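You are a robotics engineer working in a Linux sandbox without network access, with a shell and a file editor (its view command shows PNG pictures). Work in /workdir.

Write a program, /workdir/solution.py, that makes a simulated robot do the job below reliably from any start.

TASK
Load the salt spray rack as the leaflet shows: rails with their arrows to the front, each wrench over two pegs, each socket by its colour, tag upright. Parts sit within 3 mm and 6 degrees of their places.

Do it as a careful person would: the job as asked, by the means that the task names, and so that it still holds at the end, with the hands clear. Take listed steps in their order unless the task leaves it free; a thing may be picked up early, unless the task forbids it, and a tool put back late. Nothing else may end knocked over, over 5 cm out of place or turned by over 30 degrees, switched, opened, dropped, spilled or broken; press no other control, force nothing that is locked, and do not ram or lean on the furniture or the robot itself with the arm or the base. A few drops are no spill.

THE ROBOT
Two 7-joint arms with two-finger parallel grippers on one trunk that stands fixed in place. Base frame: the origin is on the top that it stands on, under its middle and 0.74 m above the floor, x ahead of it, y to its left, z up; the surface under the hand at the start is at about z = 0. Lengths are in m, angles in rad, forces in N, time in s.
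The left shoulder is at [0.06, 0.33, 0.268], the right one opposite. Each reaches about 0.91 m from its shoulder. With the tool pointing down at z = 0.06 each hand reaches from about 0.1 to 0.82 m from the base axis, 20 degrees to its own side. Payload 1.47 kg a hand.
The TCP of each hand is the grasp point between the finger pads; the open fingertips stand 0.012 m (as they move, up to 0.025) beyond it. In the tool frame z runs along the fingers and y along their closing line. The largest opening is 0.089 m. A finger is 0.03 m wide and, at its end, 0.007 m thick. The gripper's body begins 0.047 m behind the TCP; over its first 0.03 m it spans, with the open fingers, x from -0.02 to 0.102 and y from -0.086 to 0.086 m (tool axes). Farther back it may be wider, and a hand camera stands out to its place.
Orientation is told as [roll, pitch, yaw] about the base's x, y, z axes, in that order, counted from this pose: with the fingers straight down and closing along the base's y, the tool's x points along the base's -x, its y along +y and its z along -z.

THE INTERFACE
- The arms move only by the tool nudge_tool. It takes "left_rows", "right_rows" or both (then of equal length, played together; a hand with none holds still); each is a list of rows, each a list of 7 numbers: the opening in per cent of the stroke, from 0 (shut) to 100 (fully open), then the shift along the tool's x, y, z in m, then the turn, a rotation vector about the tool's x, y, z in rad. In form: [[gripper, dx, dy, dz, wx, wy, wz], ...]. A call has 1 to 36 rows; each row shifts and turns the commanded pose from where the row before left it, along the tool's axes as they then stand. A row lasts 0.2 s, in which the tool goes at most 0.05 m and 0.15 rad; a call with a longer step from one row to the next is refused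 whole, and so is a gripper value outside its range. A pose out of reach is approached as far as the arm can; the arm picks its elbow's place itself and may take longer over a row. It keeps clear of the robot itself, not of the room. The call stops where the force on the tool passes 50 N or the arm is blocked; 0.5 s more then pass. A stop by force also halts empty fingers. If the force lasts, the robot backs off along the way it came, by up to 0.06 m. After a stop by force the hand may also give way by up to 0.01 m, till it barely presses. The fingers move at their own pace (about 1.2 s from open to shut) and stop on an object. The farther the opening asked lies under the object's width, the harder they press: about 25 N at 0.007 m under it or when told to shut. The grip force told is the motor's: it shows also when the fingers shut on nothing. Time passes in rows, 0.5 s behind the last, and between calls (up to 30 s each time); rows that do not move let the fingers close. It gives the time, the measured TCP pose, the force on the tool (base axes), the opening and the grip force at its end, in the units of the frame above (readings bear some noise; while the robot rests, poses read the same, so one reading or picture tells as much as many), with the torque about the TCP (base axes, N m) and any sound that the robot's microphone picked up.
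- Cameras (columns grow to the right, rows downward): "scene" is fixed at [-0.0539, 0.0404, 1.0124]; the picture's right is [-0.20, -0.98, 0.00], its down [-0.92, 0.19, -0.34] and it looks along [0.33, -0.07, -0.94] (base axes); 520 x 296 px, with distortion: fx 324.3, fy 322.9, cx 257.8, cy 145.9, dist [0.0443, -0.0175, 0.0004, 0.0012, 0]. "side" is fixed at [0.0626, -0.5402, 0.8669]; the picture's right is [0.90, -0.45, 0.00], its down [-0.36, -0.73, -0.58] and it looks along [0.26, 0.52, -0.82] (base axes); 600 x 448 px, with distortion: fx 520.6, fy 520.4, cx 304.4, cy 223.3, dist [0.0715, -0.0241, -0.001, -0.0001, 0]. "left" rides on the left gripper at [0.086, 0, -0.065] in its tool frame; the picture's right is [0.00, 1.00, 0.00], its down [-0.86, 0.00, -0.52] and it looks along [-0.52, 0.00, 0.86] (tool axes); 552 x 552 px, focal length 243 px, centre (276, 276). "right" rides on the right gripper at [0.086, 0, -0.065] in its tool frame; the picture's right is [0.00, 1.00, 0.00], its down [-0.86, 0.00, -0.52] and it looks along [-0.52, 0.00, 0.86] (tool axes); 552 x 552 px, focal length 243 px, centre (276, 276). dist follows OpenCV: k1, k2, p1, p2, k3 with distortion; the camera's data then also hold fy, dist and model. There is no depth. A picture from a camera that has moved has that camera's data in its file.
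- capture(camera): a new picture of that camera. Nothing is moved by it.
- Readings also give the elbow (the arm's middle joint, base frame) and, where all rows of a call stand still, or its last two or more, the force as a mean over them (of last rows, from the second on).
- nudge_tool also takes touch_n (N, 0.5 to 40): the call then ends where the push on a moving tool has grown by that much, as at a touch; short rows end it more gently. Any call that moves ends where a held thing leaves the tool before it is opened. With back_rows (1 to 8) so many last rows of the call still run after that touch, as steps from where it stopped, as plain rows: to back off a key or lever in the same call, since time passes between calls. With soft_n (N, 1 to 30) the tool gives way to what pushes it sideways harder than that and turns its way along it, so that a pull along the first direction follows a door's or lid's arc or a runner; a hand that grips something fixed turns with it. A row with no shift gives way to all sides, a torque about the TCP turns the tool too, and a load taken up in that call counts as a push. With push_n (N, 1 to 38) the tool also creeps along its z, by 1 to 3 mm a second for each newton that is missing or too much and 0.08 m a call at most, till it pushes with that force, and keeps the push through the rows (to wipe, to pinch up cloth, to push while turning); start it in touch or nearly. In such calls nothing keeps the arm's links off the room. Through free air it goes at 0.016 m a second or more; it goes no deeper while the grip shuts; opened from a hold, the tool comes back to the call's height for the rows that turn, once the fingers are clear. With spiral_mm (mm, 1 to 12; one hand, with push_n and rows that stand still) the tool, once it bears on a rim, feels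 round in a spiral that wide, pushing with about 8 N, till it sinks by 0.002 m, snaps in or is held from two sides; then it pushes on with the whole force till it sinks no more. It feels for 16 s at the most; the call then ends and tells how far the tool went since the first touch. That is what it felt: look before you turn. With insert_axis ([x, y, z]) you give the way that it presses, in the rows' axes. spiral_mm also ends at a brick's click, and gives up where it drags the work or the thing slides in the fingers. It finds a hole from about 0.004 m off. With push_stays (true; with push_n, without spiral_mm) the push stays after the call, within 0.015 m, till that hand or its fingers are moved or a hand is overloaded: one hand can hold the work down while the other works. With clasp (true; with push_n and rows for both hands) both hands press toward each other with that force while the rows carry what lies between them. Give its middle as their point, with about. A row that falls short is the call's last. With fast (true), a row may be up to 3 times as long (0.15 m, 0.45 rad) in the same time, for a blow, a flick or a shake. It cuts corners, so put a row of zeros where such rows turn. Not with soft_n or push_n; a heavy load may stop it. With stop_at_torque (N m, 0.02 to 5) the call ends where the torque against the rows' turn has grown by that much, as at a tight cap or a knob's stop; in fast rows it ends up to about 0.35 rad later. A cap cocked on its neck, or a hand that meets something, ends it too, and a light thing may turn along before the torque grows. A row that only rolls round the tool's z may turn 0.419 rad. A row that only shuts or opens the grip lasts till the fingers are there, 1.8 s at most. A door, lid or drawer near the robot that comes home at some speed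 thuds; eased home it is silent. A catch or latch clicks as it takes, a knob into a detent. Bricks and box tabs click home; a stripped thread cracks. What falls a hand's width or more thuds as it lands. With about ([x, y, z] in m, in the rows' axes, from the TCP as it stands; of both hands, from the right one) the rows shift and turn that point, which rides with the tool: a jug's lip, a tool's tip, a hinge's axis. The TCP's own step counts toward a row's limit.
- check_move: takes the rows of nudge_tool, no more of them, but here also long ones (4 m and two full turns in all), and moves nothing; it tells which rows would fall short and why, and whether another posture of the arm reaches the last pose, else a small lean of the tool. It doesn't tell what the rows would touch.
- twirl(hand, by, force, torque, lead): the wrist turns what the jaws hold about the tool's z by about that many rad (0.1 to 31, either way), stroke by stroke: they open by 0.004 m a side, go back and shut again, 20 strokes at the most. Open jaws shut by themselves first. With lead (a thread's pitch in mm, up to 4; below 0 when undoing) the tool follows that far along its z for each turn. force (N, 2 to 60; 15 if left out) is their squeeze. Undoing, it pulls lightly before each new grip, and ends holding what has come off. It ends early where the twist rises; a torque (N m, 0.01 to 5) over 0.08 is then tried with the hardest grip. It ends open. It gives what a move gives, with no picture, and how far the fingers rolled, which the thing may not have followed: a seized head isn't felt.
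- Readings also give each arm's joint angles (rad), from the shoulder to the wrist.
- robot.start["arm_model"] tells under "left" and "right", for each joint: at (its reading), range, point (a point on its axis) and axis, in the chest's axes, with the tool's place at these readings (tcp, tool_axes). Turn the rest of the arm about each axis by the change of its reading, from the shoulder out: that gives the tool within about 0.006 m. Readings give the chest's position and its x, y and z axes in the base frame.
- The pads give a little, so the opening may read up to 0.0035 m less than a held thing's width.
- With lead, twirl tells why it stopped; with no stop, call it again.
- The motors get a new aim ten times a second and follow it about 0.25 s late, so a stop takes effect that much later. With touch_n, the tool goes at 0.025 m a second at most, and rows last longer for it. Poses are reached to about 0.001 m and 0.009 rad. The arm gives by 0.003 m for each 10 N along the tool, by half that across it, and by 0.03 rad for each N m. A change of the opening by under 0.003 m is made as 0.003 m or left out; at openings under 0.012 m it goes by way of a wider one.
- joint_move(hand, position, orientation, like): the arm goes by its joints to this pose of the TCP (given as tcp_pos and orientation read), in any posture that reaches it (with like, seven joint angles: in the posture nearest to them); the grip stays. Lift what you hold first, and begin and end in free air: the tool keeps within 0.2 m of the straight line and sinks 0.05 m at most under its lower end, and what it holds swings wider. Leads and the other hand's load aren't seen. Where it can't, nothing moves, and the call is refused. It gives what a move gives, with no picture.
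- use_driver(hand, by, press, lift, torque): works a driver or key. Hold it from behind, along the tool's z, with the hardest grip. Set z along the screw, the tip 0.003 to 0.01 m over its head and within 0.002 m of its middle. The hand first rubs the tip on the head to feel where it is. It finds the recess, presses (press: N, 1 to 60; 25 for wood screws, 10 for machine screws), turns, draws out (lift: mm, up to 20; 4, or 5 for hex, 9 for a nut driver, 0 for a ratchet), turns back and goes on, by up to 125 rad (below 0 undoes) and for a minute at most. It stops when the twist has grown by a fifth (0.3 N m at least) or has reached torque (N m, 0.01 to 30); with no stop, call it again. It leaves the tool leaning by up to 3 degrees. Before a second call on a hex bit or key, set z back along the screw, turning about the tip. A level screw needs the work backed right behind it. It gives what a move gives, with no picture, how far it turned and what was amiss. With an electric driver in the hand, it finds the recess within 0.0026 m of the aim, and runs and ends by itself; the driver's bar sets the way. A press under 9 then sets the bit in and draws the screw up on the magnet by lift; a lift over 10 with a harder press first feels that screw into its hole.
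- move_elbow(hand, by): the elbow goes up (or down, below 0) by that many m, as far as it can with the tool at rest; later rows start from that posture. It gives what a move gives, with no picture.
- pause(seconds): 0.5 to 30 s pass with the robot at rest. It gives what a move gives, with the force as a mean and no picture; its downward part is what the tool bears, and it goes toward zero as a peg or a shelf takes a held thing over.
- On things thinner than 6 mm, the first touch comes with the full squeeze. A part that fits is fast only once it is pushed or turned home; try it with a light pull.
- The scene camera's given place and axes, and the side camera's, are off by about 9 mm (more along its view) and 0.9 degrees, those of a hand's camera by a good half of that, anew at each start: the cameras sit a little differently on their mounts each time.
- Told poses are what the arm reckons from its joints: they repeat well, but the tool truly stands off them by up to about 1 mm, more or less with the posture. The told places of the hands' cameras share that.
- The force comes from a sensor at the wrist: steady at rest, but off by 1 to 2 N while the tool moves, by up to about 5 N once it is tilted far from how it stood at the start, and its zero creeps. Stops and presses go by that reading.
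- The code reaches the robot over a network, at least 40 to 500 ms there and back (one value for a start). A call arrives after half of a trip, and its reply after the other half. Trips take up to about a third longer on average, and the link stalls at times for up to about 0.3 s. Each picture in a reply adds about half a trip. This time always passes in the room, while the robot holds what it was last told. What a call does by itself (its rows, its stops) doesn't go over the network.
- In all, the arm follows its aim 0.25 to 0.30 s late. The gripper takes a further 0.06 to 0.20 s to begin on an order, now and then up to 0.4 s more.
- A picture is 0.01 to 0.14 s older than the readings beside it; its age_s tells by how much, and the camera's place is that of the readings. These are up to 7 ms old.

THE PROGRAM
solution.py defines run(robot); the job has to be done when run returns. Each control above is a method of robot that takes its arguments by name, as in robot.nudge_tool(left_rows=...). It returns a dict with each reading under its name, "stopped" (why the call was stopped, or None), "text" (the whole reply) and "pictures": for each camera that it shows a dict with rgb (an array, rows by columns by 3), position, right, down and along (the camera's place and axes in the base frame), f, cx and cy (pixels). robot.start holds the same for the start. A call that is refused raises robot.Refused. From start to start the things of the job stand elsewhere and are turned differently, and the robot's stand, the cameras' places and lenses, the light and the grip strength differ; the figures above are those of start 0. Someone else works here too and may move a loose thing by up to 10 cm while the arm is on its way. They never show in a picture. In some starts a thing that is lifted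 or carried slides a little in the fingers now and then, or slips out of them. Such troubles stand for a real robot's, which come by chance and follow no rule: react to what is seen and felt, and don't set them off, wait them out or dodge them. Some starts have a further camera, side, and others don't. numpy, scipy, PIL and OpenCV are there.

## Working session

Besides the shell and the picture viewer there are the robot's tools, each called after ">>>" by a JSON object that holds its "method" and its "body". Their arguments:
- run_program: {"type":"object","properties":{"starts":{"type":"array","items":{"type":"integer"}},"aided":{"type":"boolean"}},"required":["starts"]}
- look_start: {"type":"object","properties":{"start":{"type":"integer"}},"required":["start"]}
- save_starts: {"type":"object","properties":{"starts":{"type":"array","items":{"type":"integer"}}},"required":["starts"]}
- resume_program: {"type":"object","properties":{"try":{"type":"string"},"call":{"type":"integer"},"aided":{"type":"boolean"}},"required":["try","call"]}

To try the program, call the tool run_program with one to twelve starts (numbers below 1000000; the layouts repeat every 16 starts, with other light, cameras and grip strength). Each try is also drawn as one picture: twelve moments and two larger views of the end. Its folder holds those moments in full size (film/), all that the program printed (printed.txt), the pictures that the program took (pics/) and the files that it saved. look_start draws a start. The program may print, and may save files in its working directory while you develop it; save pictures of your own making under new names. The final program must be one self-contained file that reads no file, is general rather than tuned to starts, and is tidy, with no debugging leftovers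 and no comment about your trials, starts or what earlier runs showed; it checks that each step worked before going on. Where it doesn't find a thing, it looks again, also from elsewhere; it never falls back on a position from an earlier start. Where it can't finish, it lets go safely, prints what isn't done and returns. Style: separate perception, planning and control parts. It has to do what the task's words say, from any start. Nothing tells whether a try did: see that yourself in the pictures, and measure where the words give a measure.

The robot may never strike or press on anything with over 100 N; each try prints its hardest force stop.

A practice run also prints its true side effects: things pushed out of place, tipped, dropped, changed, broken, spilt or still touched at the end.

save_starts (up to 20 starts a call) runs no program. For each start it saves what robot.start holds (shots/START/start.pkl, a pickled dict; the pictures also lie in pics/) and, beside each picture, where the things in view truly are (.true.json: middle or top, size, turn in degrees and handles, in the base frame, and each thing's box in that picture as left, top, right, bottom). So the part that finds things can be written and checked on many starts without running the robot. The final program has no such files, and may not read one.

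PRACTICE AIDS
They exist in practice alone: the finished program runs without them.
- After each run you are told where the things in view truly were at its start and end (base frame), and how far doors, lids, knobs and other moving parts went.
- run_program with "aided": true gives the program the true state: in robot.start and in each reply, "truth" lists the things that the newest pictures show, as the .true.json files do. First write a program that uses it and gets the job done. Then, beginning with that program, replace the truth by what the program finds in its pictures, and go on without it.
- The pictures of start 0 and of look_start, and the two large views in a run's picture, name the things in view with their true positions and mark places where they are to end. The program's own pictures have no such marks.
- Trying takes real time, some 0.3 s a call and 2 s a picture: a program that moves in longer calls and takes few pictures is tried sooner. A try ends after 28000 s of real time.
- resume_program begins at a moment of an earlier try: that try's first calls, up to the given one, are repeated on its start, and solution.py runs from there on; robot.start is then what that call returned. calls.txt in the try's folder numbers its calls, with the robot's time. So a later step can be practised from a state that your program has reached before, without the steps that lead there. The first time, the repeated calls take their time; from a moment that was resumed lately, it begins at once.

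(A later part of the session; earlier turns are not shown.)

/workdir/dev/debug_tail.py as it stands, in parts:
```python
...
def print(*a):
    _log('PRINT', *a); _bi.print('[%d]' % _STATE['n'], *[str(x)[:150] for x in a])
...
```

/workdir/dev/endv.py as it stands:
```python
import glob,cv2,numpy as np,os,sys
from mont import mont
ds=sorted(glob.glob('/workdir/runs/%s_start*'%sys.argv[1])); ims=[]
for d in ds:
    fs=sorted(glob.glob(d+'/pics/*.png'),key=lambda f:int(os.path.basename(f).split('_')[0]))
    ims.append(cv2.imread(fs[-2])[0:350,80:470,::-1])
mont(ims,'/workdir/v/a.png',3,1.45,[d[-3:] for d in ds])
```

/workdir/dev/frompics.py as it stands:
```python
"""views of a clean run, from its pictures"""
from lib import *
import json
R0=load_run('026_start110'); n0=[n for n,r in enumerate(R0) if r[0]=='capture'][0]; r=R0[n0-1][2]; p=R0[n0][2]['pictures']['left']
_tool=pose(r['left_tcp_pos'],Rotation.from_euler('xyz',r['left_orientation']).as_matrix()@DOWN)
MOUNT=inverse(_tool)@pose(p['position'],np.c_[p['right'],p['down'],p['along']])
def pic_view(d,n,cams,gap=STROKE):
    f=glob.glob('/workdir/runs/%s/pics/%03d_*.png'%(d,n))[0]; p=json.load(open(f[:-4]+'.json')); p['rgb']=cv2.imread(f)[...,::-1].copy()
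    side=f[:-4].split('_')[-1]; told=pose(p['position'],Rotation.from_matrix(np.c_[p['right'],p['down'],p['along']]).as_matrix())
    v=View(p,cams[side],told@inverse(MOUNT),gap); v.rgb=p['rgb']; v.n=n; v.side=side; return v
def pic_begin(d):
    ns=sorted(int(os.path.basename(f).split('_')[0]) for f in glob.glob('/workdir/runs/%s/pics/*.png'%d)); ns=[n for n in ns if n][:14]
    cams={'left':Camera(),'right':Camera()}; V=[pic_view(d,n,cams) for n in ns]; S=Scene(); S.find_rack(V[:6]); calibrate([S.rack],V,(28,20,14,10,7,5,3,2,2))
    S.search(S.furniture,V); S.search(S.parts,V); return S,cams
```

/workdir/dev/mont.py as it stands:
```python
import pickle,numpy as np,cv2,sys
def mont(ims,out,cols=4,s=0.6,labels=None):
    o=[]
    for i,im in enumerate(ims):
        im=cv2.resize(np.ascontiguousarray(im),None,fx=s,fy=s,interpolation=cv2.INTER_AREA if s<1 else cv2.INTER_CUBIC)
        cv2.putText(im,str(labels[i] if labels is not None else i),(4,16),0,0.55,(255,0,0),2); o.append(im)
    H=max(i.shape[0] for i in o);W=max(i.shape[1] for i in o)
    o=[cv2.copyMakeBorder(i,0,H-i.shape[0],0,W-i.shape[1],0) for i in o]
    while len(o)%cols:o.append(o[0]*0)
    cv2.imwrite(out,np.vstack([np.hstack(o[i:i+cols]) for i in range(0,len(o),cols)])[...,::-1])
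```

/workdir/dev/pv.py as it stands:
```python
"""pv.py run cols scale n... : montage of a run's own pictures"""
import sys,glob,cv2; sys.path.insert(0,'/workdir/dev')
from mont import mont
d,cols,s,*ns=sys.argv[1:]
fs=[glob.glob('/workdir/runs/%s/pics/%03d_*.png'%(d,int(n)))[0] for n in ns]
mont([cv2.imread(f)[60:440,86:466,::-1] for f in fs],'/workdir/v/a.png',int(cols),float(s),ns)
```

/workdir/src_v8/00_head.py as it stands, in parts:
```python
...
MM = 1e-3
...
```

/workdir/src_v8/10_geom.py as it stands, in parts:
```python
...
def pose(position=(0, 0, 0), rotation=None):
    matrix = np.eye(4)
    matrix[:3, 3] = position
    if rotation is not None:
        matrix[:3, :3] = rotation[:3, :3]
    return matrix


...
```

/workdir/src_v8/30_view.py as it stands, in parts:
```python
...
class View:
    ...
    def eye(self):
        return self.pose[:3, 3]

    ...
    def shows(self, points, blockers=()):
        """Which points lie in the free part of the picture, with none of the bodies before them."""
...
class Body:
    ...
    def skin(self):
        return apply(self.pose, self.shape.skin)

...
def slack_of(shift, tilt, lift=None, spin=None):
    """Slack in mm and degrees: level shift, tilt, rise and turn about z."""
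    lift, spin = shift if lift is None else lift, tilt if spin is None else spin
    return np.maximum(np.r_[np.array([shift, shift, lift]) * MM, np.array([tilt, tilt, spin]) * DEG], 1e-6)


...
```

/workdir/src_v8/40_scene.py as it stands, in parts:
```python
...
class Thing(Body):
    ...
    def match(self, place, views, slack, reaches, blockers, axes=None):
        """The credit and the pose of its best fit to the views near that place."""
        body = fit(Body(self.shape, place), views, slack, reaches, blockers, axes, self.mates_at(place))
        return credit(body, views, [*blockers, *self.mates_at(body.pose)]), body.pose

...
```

View /workdir/v/a.png

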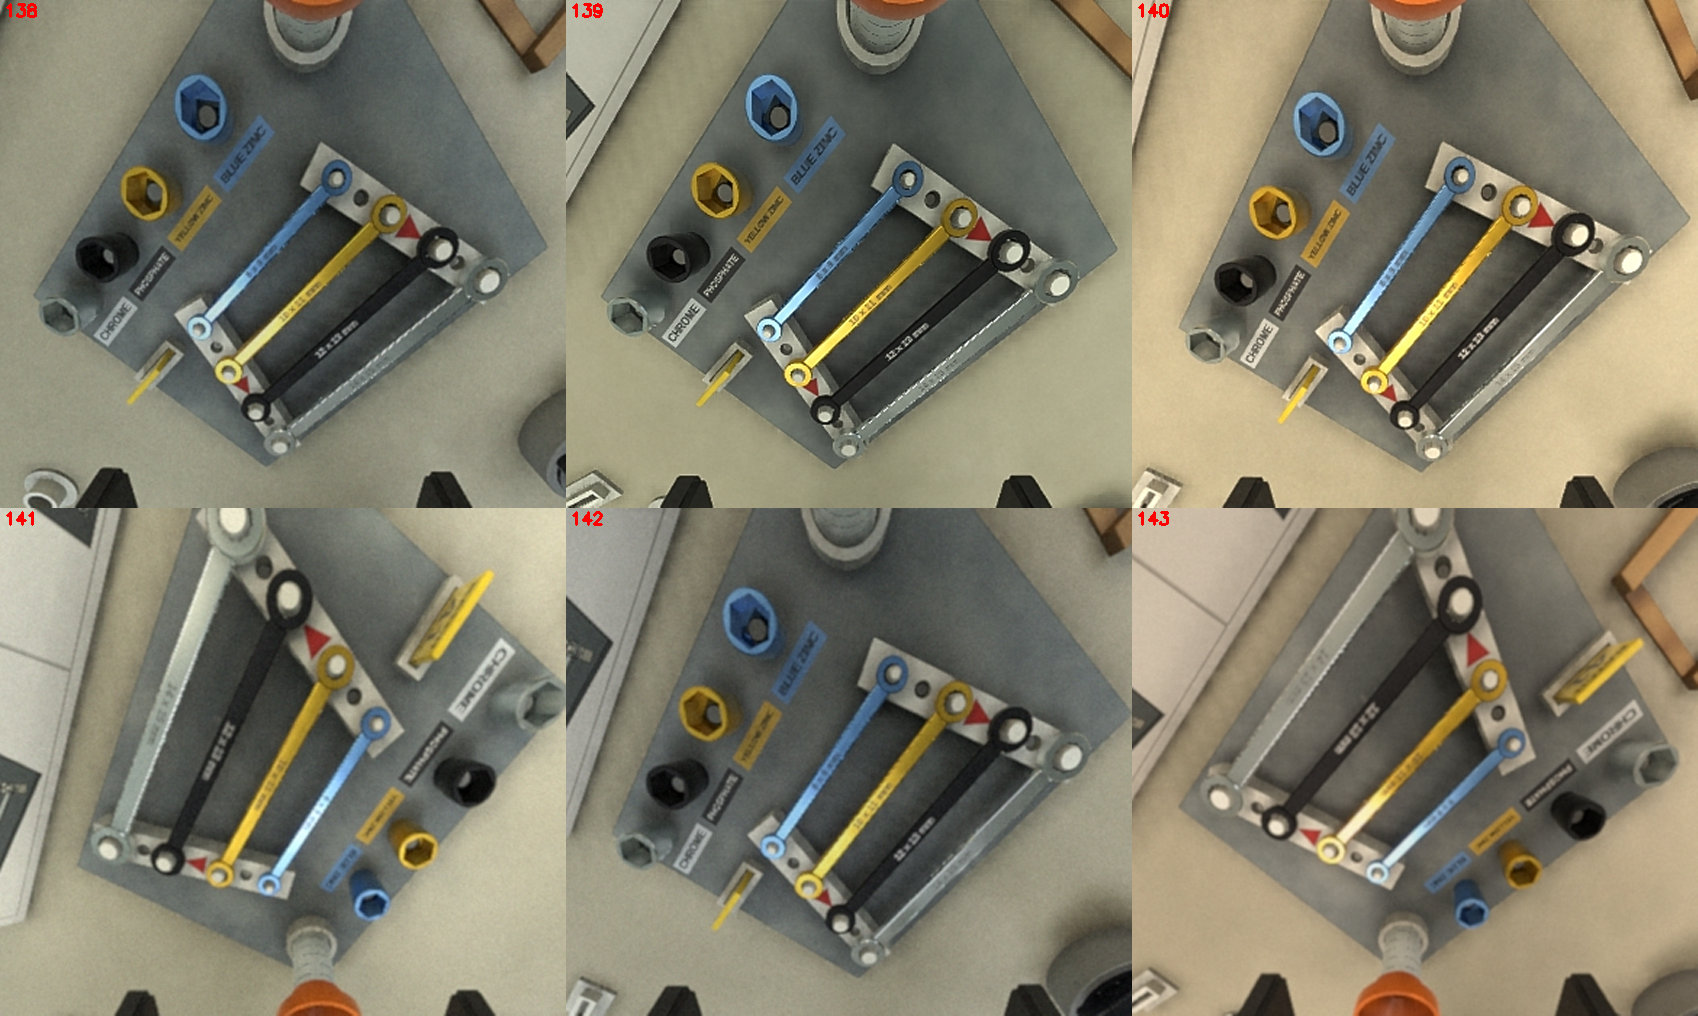

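>>> {"method": "run_program", "body": {"starts": [144,145,146,147,148,149]}}

```text
start 144: the program ran to its end; ended at 701 s after 337 calls; force stops 0; side effects: none; picture: runs/035_start144/film.png
truly, at the start (base frame, m): rack base middle [0.229, -0.024, 0.017], turned -179.0 degrees; peg rail middle [0.336, 0.132, 0.018], turned -92.0 degrees; peg rail middle [0.341, 0.196, 0.018], turned -104.0 degrees; silver ring wrench middle [0.339, -0.339, 0.017], turned -2.0 degrees; silver test socket middle [0.055, 0.114, 0.019], turned -63.0 degrees; black ring wrench middle [0.342, -0.259, 0.017], turned -2.0 degrees; black test socket middle [0.227, 0.13, 0.019], turned -79.0 degrees; gold ring wrench middle [0.337, -0.379, 0.017], turned -2.0 degrees; gold test socket middle [0.148, 0.152, 0.019], turned -110.0 degrees; blue ring wrench middle [0.341, -0.299, 0.017], turned -2.0 degrees; blue test socket middle [0.197, 0.223, 0.019], turned -86.0 degrees; collector tube middle [-0.008, 0.149, 0.038], turned 13.0 degrees; fog funnel middle [0.176, 0.334, 0.023], turned -152.0 degrees; batch tag middle [0.4, 0.287, 0.029], turned -77.0 degrees; leaflet middle [0.557, -0.006, 0.133], turned -88.0 degrees; tag holder middle [0.4, 0.287, 0.009], turned -77.0 degrees
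truly, at the end (base frame, m): rack base middle [0.229, -0.024, 0.017], turned -179.0 degrees; peg rail middle [0.154, 0.011, 0.032], turned -163.0 degrees; peg rail middle [0.304, 0.012, 0.032], turned 165.0 degrees; silver ring wrench middle [0.23, 0.064, 0.041], turned -180.0 degrees; silver test socket middle [0.342, -0.108, 0.033], turned -53.0 degrees; black ring wrench middle [0.229, 0.029, 0.04], turned -180.0 degrees; black test socket middle [0.295, -0.109, 0.033], turned -53.0 degrees; gold ring wrench middle [0.23, -0.006, 0.04], turned -180.0 degrees; gold test socket middle [0.246, -0.109, 0.033], turned -120.0 degrees; blue ring wrench middle [0.229, -0.041, 0.04], turned -179.0 degrees; blue test socket middle [0.199, -0.109, 0.033], turned -67.0 degrees; collector tube middle [0.132, -0.103, 0.052], turned 72.0 degrees; fog funnel middle [0.133, -0.103, 0.096], turned -136.0 degrees; batch tag middle [0.343, -0.042, 0.037], turned 1.0 degrees; stem thermometer middle [0.237, -0.5, 0.069], turned -90.0 degrees; immersion heater middle [0.353, -0.5, 0.08], turned -90.0 degrees
Trying again: the funnel is no longer where it was.
The rack is loaded.

start 145: the program ran to its end; ended at 821 s after 370 calls; force stops 0; side effects: none; picture: runs/035_start145/film.png
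truly, at the start (base frame, m): rack base middle [0.297, -0.105, 0.017], turned 10.0 degrees; peg rail middle [0.453, 0.068, 0.018], turned -95.0 degrees; peg rail middle [0.454, 0.152, 0.018], turned -97.0 degrees; silver ring wrench middle [0.271, -0.384, 0.017], turned 21.0 degrees; silver test socket middle [0.175, 0.1, 0.019], turned -81.0 degrees; black ring wrench middle [0.242, -0.309, 0.017], turned 21.0 degrees; black test socket middle [0.334, 0.088, 0.019], turned -98.0 degrees; gold ring wrench middle [0.286, -0.421, 0.017], turned 21.0 degrees; gold test socket middle [0.245, 0.078, 0.019], turned 45.0 degrees; blue ring wrench middle [0.257, -0.347, 0.017], turned 21.0 degrees; blue test socket middle [0.248, 0.134, 0.019], turned -65.0 degrees; collector tube middle [0.393, 0.311, 0.038], turned 100.0 degrees; fog funnel middle [0.215, 0.278, 0.023], turned -31.0 degrees; batch tag middle [0.462, 0.231, 0.029], turned -87.0 degrees; stem thermometer middle [0.337, -0.55, 0.069], turned -90.0 degrees; immersion heater middle [0.453, -0.55, 0.08], turned -90.0 degrees
truly, at the end (base frame, m): rack base middle [0.297, -0.105, 0.017], turned 10.0 degrees; peg rail middle [0.23, -0.153, 0.032], turned -6.0 degrees; peg rail middle [0.377, -0.126, 0.032], turned 26.0 degrees; silver ring wrench middle [0.313, -0.191, 0.041], turned 10.0 degrees; silver test socket middle [0.172, -0.041, 0.033], turned -103.0 degrees; black ring wrench middle [0.307, -0.156, 0.04], turned 10.0 degrees; black test socket middle [0.22, -0.032, 0.033], turned -115.0 degrees; gold ring wrench middle [0.3, -0.122, 0.04], turned 10.0 degrees; gold test socket middle [0.267, -0.024, 0.033], turned 10.0 degrees; blue ring wrench middle [0.294, -0.088, 0.04], turned 10.0 degrees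; blue test socket middle [0.313, -0.015, 0.033], turned -106.0 degrees; collector tube middle [0.38, -0.011, 0.052], turned 125.0 degrees; fog funnel middle [0.38, -0.012, 0.096], turned -36.0 degrees; batch tag middle [0.181, -0.106, 0.037], turned -169.0 degrees; stem thermometer middle [0.337, -0.55, 0.069], turned -90.0 degrees; air pipe middle [0.395, -0.55, 0.077], turned -90.0 degrees
Trying again: the part has slipped out of the right hand.
Trying again: the part has slipped out of the left hand.
The rack is loaded.

start 146: the program ran to its end; ended at 608 s after 308 calls; force stops 0; side effects: none; picture: runs/035_start146/film.png
truly, at the start (base frame, m): rack base middle [0.315, 0.02, 0.017], turned -2.0 degrees; peg rail middle [0.469, 0.186, 0.018], turned -87.0 degrees; peg rail middle [0.452, 0.253, 0.018], turned -93.0 degrees; silver ring wrench middle [0.471, -0.28, 0.017], turned 18.0 degrees; silver test socket middle [0.296, 0.296, 0.019], turned -89.0 degrees; black ring wrench middle [0.446, -0.204, 0.017], turned 18.0 degrees; black test socket middle [0.34, 0.185, 0.019], turned -107.0 degrees; gold ring wrench middle [0.483, -0.318, 0.017], turned 18.0 degrees; gold test socket middle [0.279, 0.191, 0.019], turned -119.0 degrees; blue ring wrench middle [0.459, -0.242, 0.017], turned 18.0 degrees; blue test socket middle [0.344, 0.242, 0.019], turned -104.0 degrees; collector tube middle [0.523, 0.433, 0.038], turned -21.0 degrees; fog funnel middle [0.207, 0.279, 0.023], turned -21.0 degrees; batch tag middle [0.433, 0.341, 0.029], turned -79.0 degrees; wrench rest middle [0.465, -0.261, 0.007], turned -72.0 degrees; leaflet middle [0.653, 0.033, 0.133], turned -89.0 degrees
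truly, at the end (base frame, m): rack base middle [0.315, 0.02, 0.017], turned -2.0 degrees; peg rail middle [0.239, -0.012, 0.032], turned -18.0 degrees; peg rail middle [0.388, -0.019, 0.032], turned 14.0 degrees; silver ring wrench middle [0.311, -0.068, 0.041], turned -2.0 degrees; silver test socket middle [0.207, 0.109, 0.033], turned -127.0 degrees; black ring wrench middle [0.313, -0.032, 0.04], turned -2.0 degrees; black test socket middle [0.255, 0.108, 0.033], turned -117.0 degrees; gold ring wrench middle [0.315, 0.002, 0.04], turned -2.0 degrees; gold test socket middle [0.303, 0.106, 0.033], turned -117.0 degrees; blue ring wrench middle [0.316, 0.037, 0.04], turned -3.0 degrees; blue test socket middle [0.351, 0.104, 0.033], turned -127.0 degrees; collector tube middle [0.417, 0.094, 0.052], turned -53.0 degrees; fog funnel middle [0.417, 0.094, 0.096], turned -24.0 degrees; batch tag middle [0.202, 0.044, 0.037], turned -2.0 degrees; stem thermometer middle [0.337, -0.45, 0.069], turned -90.0 degrees; air pipe middle [0.395, -0.45, 0.077], turned -90.0 degrees
The rack is loaded.

start 147: the program ran to its end; ended at 633 s after 309 calls; force stops 0; side effects: none; picture: runs/035_start147/film.png
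truly, at the start (base frame, m): rack base middle [0.301, -0.053, 0.017], turned -91.0 degrees; peg rail middle [0.336, 0.12, 0.018], turned -95.0 degrees; peg rail middle [0.406, 0.211, 0.018], turned -89.0 degrees; silver ring wrench middle [0.266, -0.33, 0.017], turned 12.0 degrees; silver test socket middle [0.158, 0.189, 0.019], turned -107.0 degrees; black ring wrench middle [0.249, -0.252, 0.017], turned 12.0 degrees; black test socket middle [0.149, 0.057, 0.019], turned -82.0 degrees; gold ring wrench middle [0.275, -0.369, 0.017], turned 12.0 degrees; gold test socket middle [0.221, 0.189, 0.019], turned -107.0 degrees; blue ring wrench middle [0.257, -0.291, 0.017], turned 12.0 degrees; blue test socket middle [0.223, 0.128, 0.019], turned -112.0 degrees; collector tube middle [0.09, 0.157, 0.038], turned -93.0 degrees; fog funnel middle [0.489, 0.374, 0.023], turned 177.0 degrees; batch tag middle [0.451, 0.271, 0.029], turned -108.0 degrees; immersion heater middle [0.403, -0.5, 0.08], turned -90.0 degrees; air pipe middle [0.345, -0.5, 0.077], turned -90.0 degrees
truly, at the end (base frame, m): rack base middle [0.301, -0.053, 0.017], turned -91.0 degrees; peg rail middle [0.267, 0.023, 0.032], turned -107.0 degrees; peg rail middle [0.264, -0.127, 0.032], turned -75.0 degrees; silver ring wrench middle [0.214, -0.051, 0.041], turned -91.0 degrees; silver test socket middle [0.388, 0.058, 0.033], turned -88.0 degrees; black ring wrench middle [0.249, -0.051, 0.04], turned -91.0 degrees; black test socket middle [0.387, 0.009, 0.033], turned -91.0 degrees; gold ring wrench middle [0.284, -0.053, 0.04], turned -91.0 degrees; gold test socket middle [0.386, -0.039, 0.033], turned -86.0 degrees; blue ring wrench middle [0.319, -0.053, 0.04], turned -91.0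 degrees; blue test socket middle [0.386, -0.087, 0.033], turned -91.0 degrees; collector tube middle [0.378, -0.153, 0.052], turned -92.0 degrees; fog funnel middle [0.378, -0.154, 0.096], turned 176.0 degrees; batch tag middle [0.323, 0.06, 0.037], turned -91.0 degrees; stem thermometer middle [0.287, -0.5, 0.069], turned -90.0 degrees; air pipe middle [0.345, -0.5, 0.077], turned -90.0 degrees
The rack is loaded.

start 148: the program ran to its end; ended at 803 s after 356 calls; force stops 0; side effects: none; picture: runs/035_start148/film.png
truly, at the start (base frame, m): rack base middle [0.319, -0.079, 0.017], turned -174.0 degrees; peg rail middle [0.559, 0.055, 0.018], turned -62.0 degrees; peg rail middle [0.449, 0.147, 0.018], turned -102.0 degrees; silver ring wrench middle [0.259, -0.359, 0.017], turned 0.0 degrees; silver test socket middle [0.267, 0.177, 0.019], turned -102.0 degrees; black ring wrench middle [0.259, -0.279, 0.017], turned 0.0 degrees; black test socket middle [0.323, 0.087, 0.019], turned -93.0 degrees; gold ring wrench middle [0.258, -0.399, 0.017], turned 0.0 degrees; gold test socket middle [0.266, 0.098, 0.019], turned -127.0 degrees; blue ring wrench middle [0.259, -0.319, 0.017], turned 0.0 degrees; blue test socket middle [0.322, 0.136, 0.019], turned 3.0 degrees; collector tube middle [0.091, 0.143, 0.038], turned -17.0 degrees; fog funnel middle [0.17, 0.151, 0.023], turned -23.0 degrees; batch tag middle [0.49, 0.231, 0.029], turned -61.0 degrees; stem thermometer middle [0.337, -0.55, 0.069], turned -90.0 degrees; air pipe middle [0.395, -0.55, 0.077], turned -90.0 degrees
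truly, at the end (base frame, m): rack base middle [0.316, -0.081, 0.017], turned -174.0 degrees; peg rail middle [0.237, -0.053, 0.032], turned -158.0 degrees; peg rail middle [0.386, -0.038, 0.032], turned 170.0 degrees; silver ring wrench middle [0.307, 0.007, 0.041], turned -174.0 degrees; silver test socket middle [0.436, -0.154, 0.033], turned -114.0 degrees; black ring wrench middle [0.31, -0.028, 0.04], turned -174.0 degrees; black test socket middle [0.389, -0.159, 0.033], turned -118.0 degrees; gold ring wrench middle [0.313, -0.063, 0.04], turned -174.0 degrees; gold test socket middle [0.341, -0.164, 0.033], turned -107.0 degrees; blue ring wrench middle [0.317, -0.097, 0.04], turned -174.0 degrees; blue test socket middle [0.293, -0.168, 0.033], turned -59.0 degrees; collector tube middle [0.227, -0.169, 0.052], turned 5.0 degrees; fog funnel middle [0.227, -0.17, 0.096], turned -17.0 degrees; batch tag middle [0.43, -0.09, 0.037], turned 6.0 degrees; stem thermometer middle [0.337, -0.55, 0.069], turned -90.0 degrees; air pipe middle [0.395, -0.55, 0.077], turned -90.0 degrees
Trying again: the blue socket is no longer where it was.
Trying again: the part has slipped out of the right hand.
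The rack is loaded.

start 149: the program ran to its end; ended at 991 s after 415 calls; force stops 0; side effects: none; picture: runs/035_start149/film.png
truly, at the start (base frame, m): rack base middle [0.246, -0.094, 0.017], turned 1.0 degrees; peg rail middle [0.429, 0.075, 0.018], turned -100.0 degrees; peg rail middle [0.366, 0.142, 0.018], turned -79.0 degrees; silver ring wrench middle [0.345, -0.352, 0.017], turned 4.0 degrees; silver test socket middle [0.231, 0.082, 0.019], turned 5.0 degrees; black ring wrench middle [0.34, -0.272, 0.017], turned 4.0 degrees; black test socket middle [0.433, -0.036, 0.019], turned -108.0 degrees; gold ring wrench middle [0.348, -0.392, 0.017], turned 4.0 degrees; gold test socket middle [0.312, 0.085, 0.019], turned -35.0 degrees; blue ring wrench middle [0.342, -0.312, 0.017], turned 4.0 degrees; blue test socket middle [0.447, 0.019, 0.019], turned -120.0 degrees; collector tube middle [0.285, 0.263, 0.038], turned 34.0 degrees; fog funnel middle [0.115, 0.153, 0.023], turned -93.0 degrees; batch tag middle [0.546, 0.219, 0.029], turned -116.0 degrees; immersion heater middle [0.453, -0.55, 0.08], turned -90.0 degrees; air pipe middle [0.395, -0.55, 0.077], turned -90.0 degrees
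truly, at the end (base frame, m): rack base middle [0.246, -0.094, 0.017], turned 1.0 degrees; peg rail middle [0.322, -0.128, 0.032], turned 16.0 degrees; peg rail middle [0.173, -0.132, 0.032], turned -15.0 degrees; silver ring wrench middle [0.249, -0.182, 0.041], turned 1.0 degrees; silver test socket middle [0.133, -0.012, 0.033], turned 2.0 degrees; black ring wrench middle [0.248, -0.147, 0.04], turned 1.0 degrees; black test socket middle [0.181, -0.01, 0.033], turned -108.0 degrees; gold ring wrench middle [0.247, -0.111, 0.04], turned 2.0 degrees; gold test socket middle [0.229, -0.009, 0.033], turned 9.0 degrees; blue ring wrench middle [0.247, -0.077, 0.04], turned 2.0 degrees; blue test socket middle [0.277, -0.008, 0.033], turned -120.0 degrees; collector tube middle [0.343, -0.014, 0.052], turned 5.0 degrees; fog funnel middle [0.344, -0.015, 0.096], turned -92.0 degrees; batch tag middle [0.133, -0.077, 0.037], turned -178.0 degrees; stem thermometer middle [0.337, -0.55, 0.069], turned -90.0 degrees; air pipe middle [0.395, -0.55, 0.077], turned -90.0 degrees
Trying again: the right hand was stopped: stopped in row 5 (right hand): the held thing left the tool; the commanded pose is now the measured one.
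Trying again: the rail is no longer where it was.
Trying again: the part has slipped out of the left hand.
The rack is loaded.
```

```bash
cd /workdir/dev; export OMP_NUM_THREADS=1; cat > ends035.txt <<'E'
144; .229 -.024 -179; .154 .011 .032 -163; .304 .012 .032 165; .23 .064 .041 -180; .342 -.108 .033 0; .229 .029 .04 -180; .295 -.109 .033 0; .23 -.006 .04 -180; .246 -.109 .033 0; .229 -.041 .04 -179; .199 -.109 .033 0; .132 -.103 .052 0; .133 -.103 .096 0; .343 -.042 .037 1
145; .297 -.105 10; .23 -.153 .032 -6; .377 -.126 .032 26; .313 -.191 .041 10; .172 -.041 .033 0; .307 -.156 .04 10; .22 -.032 .033 0; .3 -.122 .04 10; .267 -.024 .033 0; .294 -.088 .04 10; .313 -.015 .033 0; .38 -.011 .052 0; .38 -.012 .096 0; .181 -.106 .037 -169
146; .315 .02 -2; .239 -.012 .032 -18; .388 -.019 .032 14; .311 -.068 .041 -2; .207 .109 .033 0; .313 -.032 .04 -2; .255 .108 .033 0; .315 .002 .04 -2; .303 .106 .033 0; .316 .037 .04 -3; .351 .104 .033 0; .417 .094 .052 0; .417 .094 .096 0; .202 .044 .037 -2
147; .301 -.053 -91; .267 .023 .032 -107; .264 -.127 .032 -75; .214 -.051 .041 -91; .388 .058 .033 0; .249 -.051 .04 -91; .387 .009 .033 0; .284 -.053 .04 -91; .386 -.039 .033 0; .319 -.053 .04 -91; .386 -.087 .033 0; .378 -.153 .052 0; .378 -.154 .096 0; .323 .06 .037 -91
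148; .316 -.081 -174; .237 -.053 .032 -158; .386 -.038 .032 170; .307 .007 .041 -174; .436 -.154 .033 0; .31 -.028 .04 -174; .389 -.159 .033 0; .313 -.063 .04 -174; .341 -.164 .033 0; .317 -.097 .04 -174; .293 -.168 .033 0; .227 -.169 .052 0; .227 -.17 .096 0; .43 -.09 .037 6
149; .246 -.094 1; .322 -.128 .032 16; .173 -.132 .032 -15; .249 -.182 .041 1; .133 -.012 .033 0; .248 -.147 .04 1; .181 -.01 .033 0; .247 -.111 .04 2; .229 -.009 .033 0; .247 -.077 .04 2; .277 -.008 .033 0; .343 -.014 .052 0; .344 -.015 .096 0; .133 -.077 .037 -178
E
python3 final_meas.py ends035.txt; python3 endv.py 035
```

```text
144 worst offset 2.5 mm (silver wrench), turn 1.0 deg (silver wrench), height 0.7 mm (silver wrench)
145 worst offset 1.5 mm (black wrench), turn 1.0 deg (tag), height 0.7 mm (silver wrench)
146 worst offset 1.4 mm (tube), turn 1.0 deg (blue wrench), height 0.7 mm (silver wrench)
147 worst offset 1.5 mm (funnel), turn 0.1 deg (rail), height 0.7 mm (silver wrench)
148 worst offset 1.2 mm (blue wrench), turn 0.1 deg (rail), height 0.7 mm (silver wrench)
149 worst offset 1.9 mm (rail), turn 1.0 deg (tag), height 0.7 mm (silver wrench)
```

View /workdir/v/a.png

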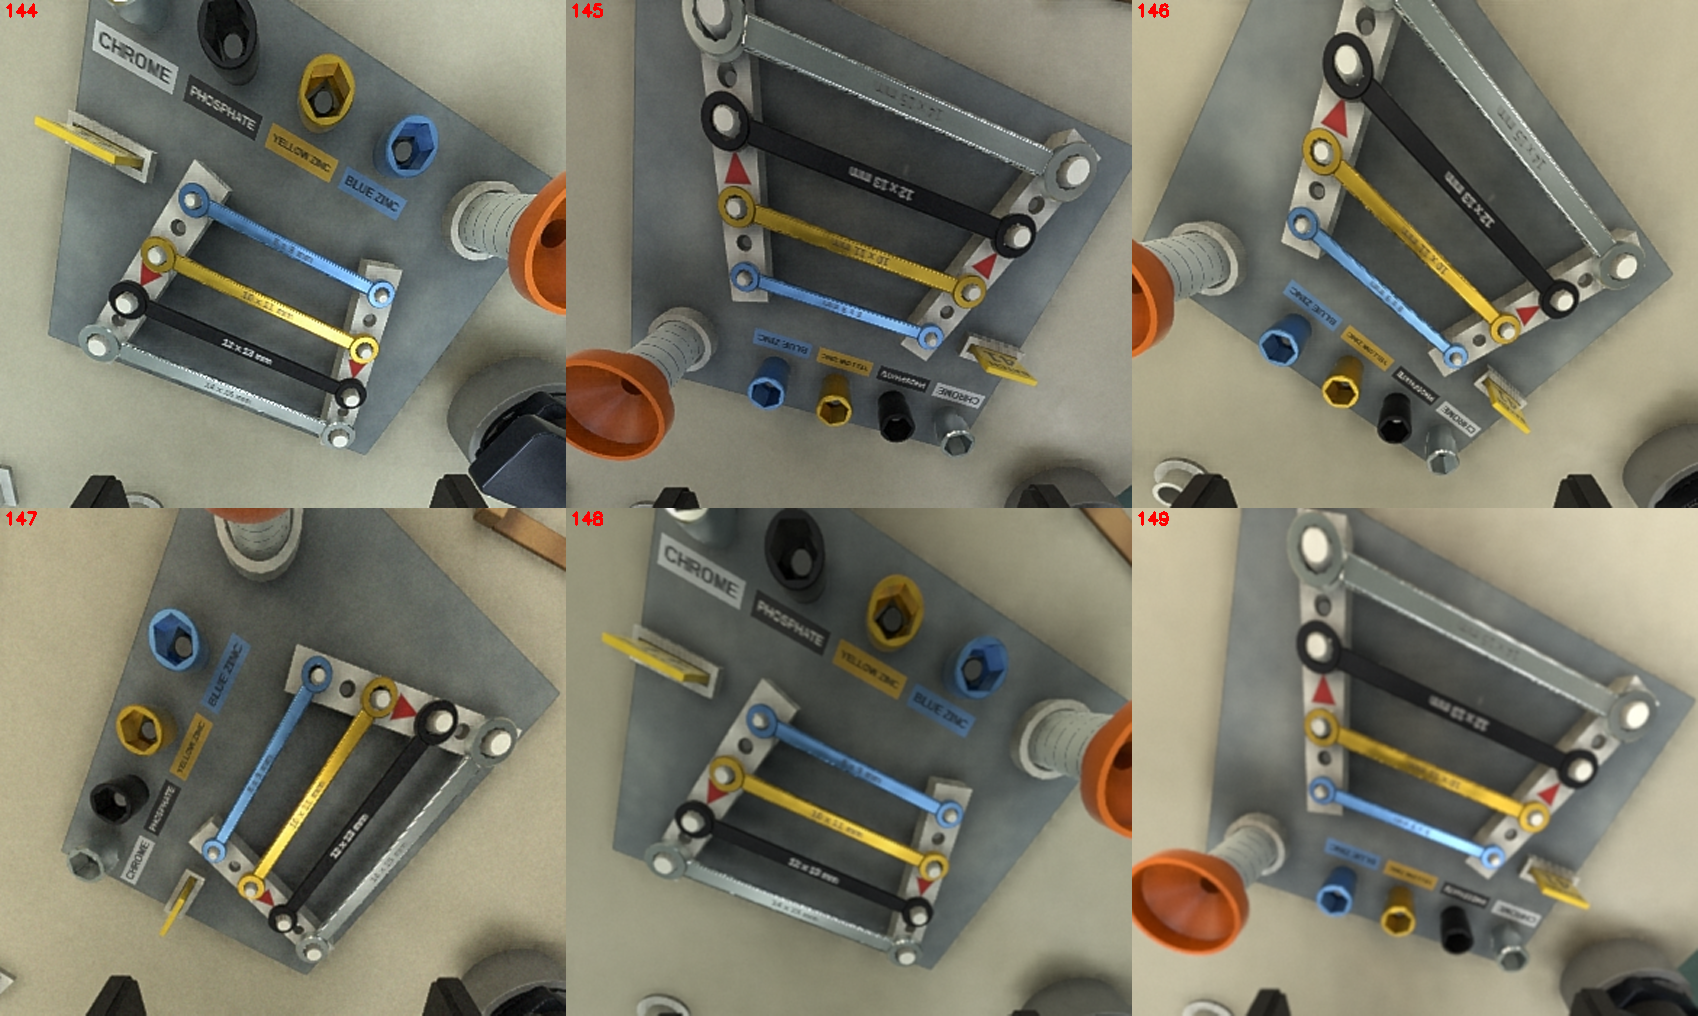

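```bash
cd /workdir/dev; export OMP_NUM_THREADS=1; sed -n 100,104p ../runs/035_start148/calls.txt | cut -c1-250; cat > rk2.py <<'E'
from frompics import *
d=sys.argv[1]
S,cams=pic_begin(d); P0=S.rack.pose.copy()
ns=sorted(int(os.path.basename(f).split('_')[0]) for f in glob.glob('/workdir/runs/%s/pics/*.png'%d)); ns=[n for n in ns if n][14:]
out=[]
for n in ns:
    v=pic_view(d,n,cams,0.03)
    if v.shows(S.rack.skin[::4]).mean()<0.5 or np.linalg.norm(v.eye[:2]-P0[:2,3])>0.17: continue
    s,P=S.rack.match(P0,[v],slack_of(3,0.1,0.3,2),(6,4,2.5,2),[])
    if s>0.45: out.append('%d%s(%.1f,%.1f)'%(n,v.side[0],*((P-P0)[:2,3]/MM)))
print(' '.join(out))
E
python3 rk2.py 035_start148; python3 rk2.py 034_start143
```

```text
100 242.4 s capture
101 244.8 s nudge_tool
102 246.7 s nudge_tool
103 248.2 s nudge_tool
104 248.3 s capture
59r(-0.2,-1.1) 61r(-0.4,-0.0) 67r(-0.3,-0.9) 83r(-1.0,-0.1) 85r(-0.3,-0.5) 116r(-2.8,-2.4) 131r(-3.2,-2.4) 139r(-2.6,-2.5) 154r(-3.3,-2.6) 156r(-2.5,-3.2) 161r(-4.5,-2.8) 176r(-4.8,-1.5) 183r(-4.3,-2.9) 197r(-0.4,-1.3) 200r(-0.5,-1.6) 205r(-0.5,-1.3) 221r(-1.6,-1.8) 223r(-1.6,-2.3) 229r(-1.8,-1.8) 243r(-3.4,-2.4) 245r(-2.8,-2.2) 250r(-3.7,-2.5) 310r(-4.0,-2.3) 312r(-3.6,-2.4) 317r(-3.8,-2.1) 393l(-2.9,-3.2) 395l(-3.2,-2.5) 397l(-2.8,-2.5)
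62r(-1.4,0.9) 64r(-1.0,0.5) 70r(-0.9,0.7) 87l(0.0,-0.2) 90l(-0.2,-0.4) 96l(0.2,-0.1) 111l(0.1,-0.6) 113l(0.0,-0.4) 119l(0.0,-0.5) 134l(-0.1,-0.5) 136l(0.3,-0.3) 142l(0.0,-0.4) 156l(0.2,-0.1) 158l(0.0,-0.1) 164l(0.1,-0.3) 178l(-0.3,-0.3) 181l(-0.5,-0.2) 186l(-0.2,-0.4) 200l(0.3,-0.1) 202l(0.5,-0.4) 209l(0.4,-0.1) 223l(0.4,0.1) 225l(0.5,-0.1) 231l(0.5,-0.0) 245l(0.2,-0.1) 247l(0.2,-0.3) 255l(-0.7,-0.2) 269l(-0.6,-0.1) 279l(-1.6,-0.5) 315l(-1.3,-0.4) 317l(-1.4,-0.5) 322l(-1.5,-0.5) 336l(-1.6,-0.2) 338l(-1.2,-0.2) 343l(-1.4,-0.0) 345l(-1.5,-0.4) 348l(-1.5,-0.1) 350l(-1.4,-0.1)
```

```bash
cd /workdir; export OMP_NUM_THREADS=1; ls runs/035_start148/pics/*.png | xargs -n1 basename | awk -F_ '$1>=80 && $1<=135{printf "%s ",$1}'; echo; python3 dev/pv.py 035_start148 5 0.85 $(ls runs/035_start148/pics/*.png | xargs -n1 basename | awk -F_ '$1>=83 && $1<=120{printf "%d ",$1}'); awk '$1>=72 && $1<=106' runs/035_start148/calls.txt | tr '\n' ';'
```

```text
083 085 093 097 099 103 108 111 116 120 122 126 131 133 
72 186.7 s nudge_tool;73 188.5 s nudge_tool;74 190.2 s nudge_tool;75 190.3 s capture;76 191.5 s check_move;77 195.8 s nudge_tool;78 195.9 s capture;79 199.6 s nudge_tool;80 199.7 s capture;81 202.1 s nudge_tool;82 204.0 s nudge_tool;83 205.5 s nudge_tool;84 205.6 s capture;85 207.4 s nudge_tool;86 209.1 s nudge_tool;87 215.6 s nudge_tool;88 215.8 s capture;89 219.7 s nudge_tool;90 219.9 s capture;91 224.5 s nudge_tool;92 225.8 s nudge_tool;93 227.6 s nudge_tool;94 229.3 s nudge_tool;95 229.4 s capture;96 230.6 s check_move;97 238.2 s nudge_tool;98 238.3 s capture;99 242.3 s nudge_tool;100 242.4 s capture;101 244.8 s nudge_tool;102 246.7 s nudge_tool;103 248.2 s nudge_tool;104 248.3 s capture;105 250.2 s nudge_tool;106 251.9 s nudge_tool;
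```

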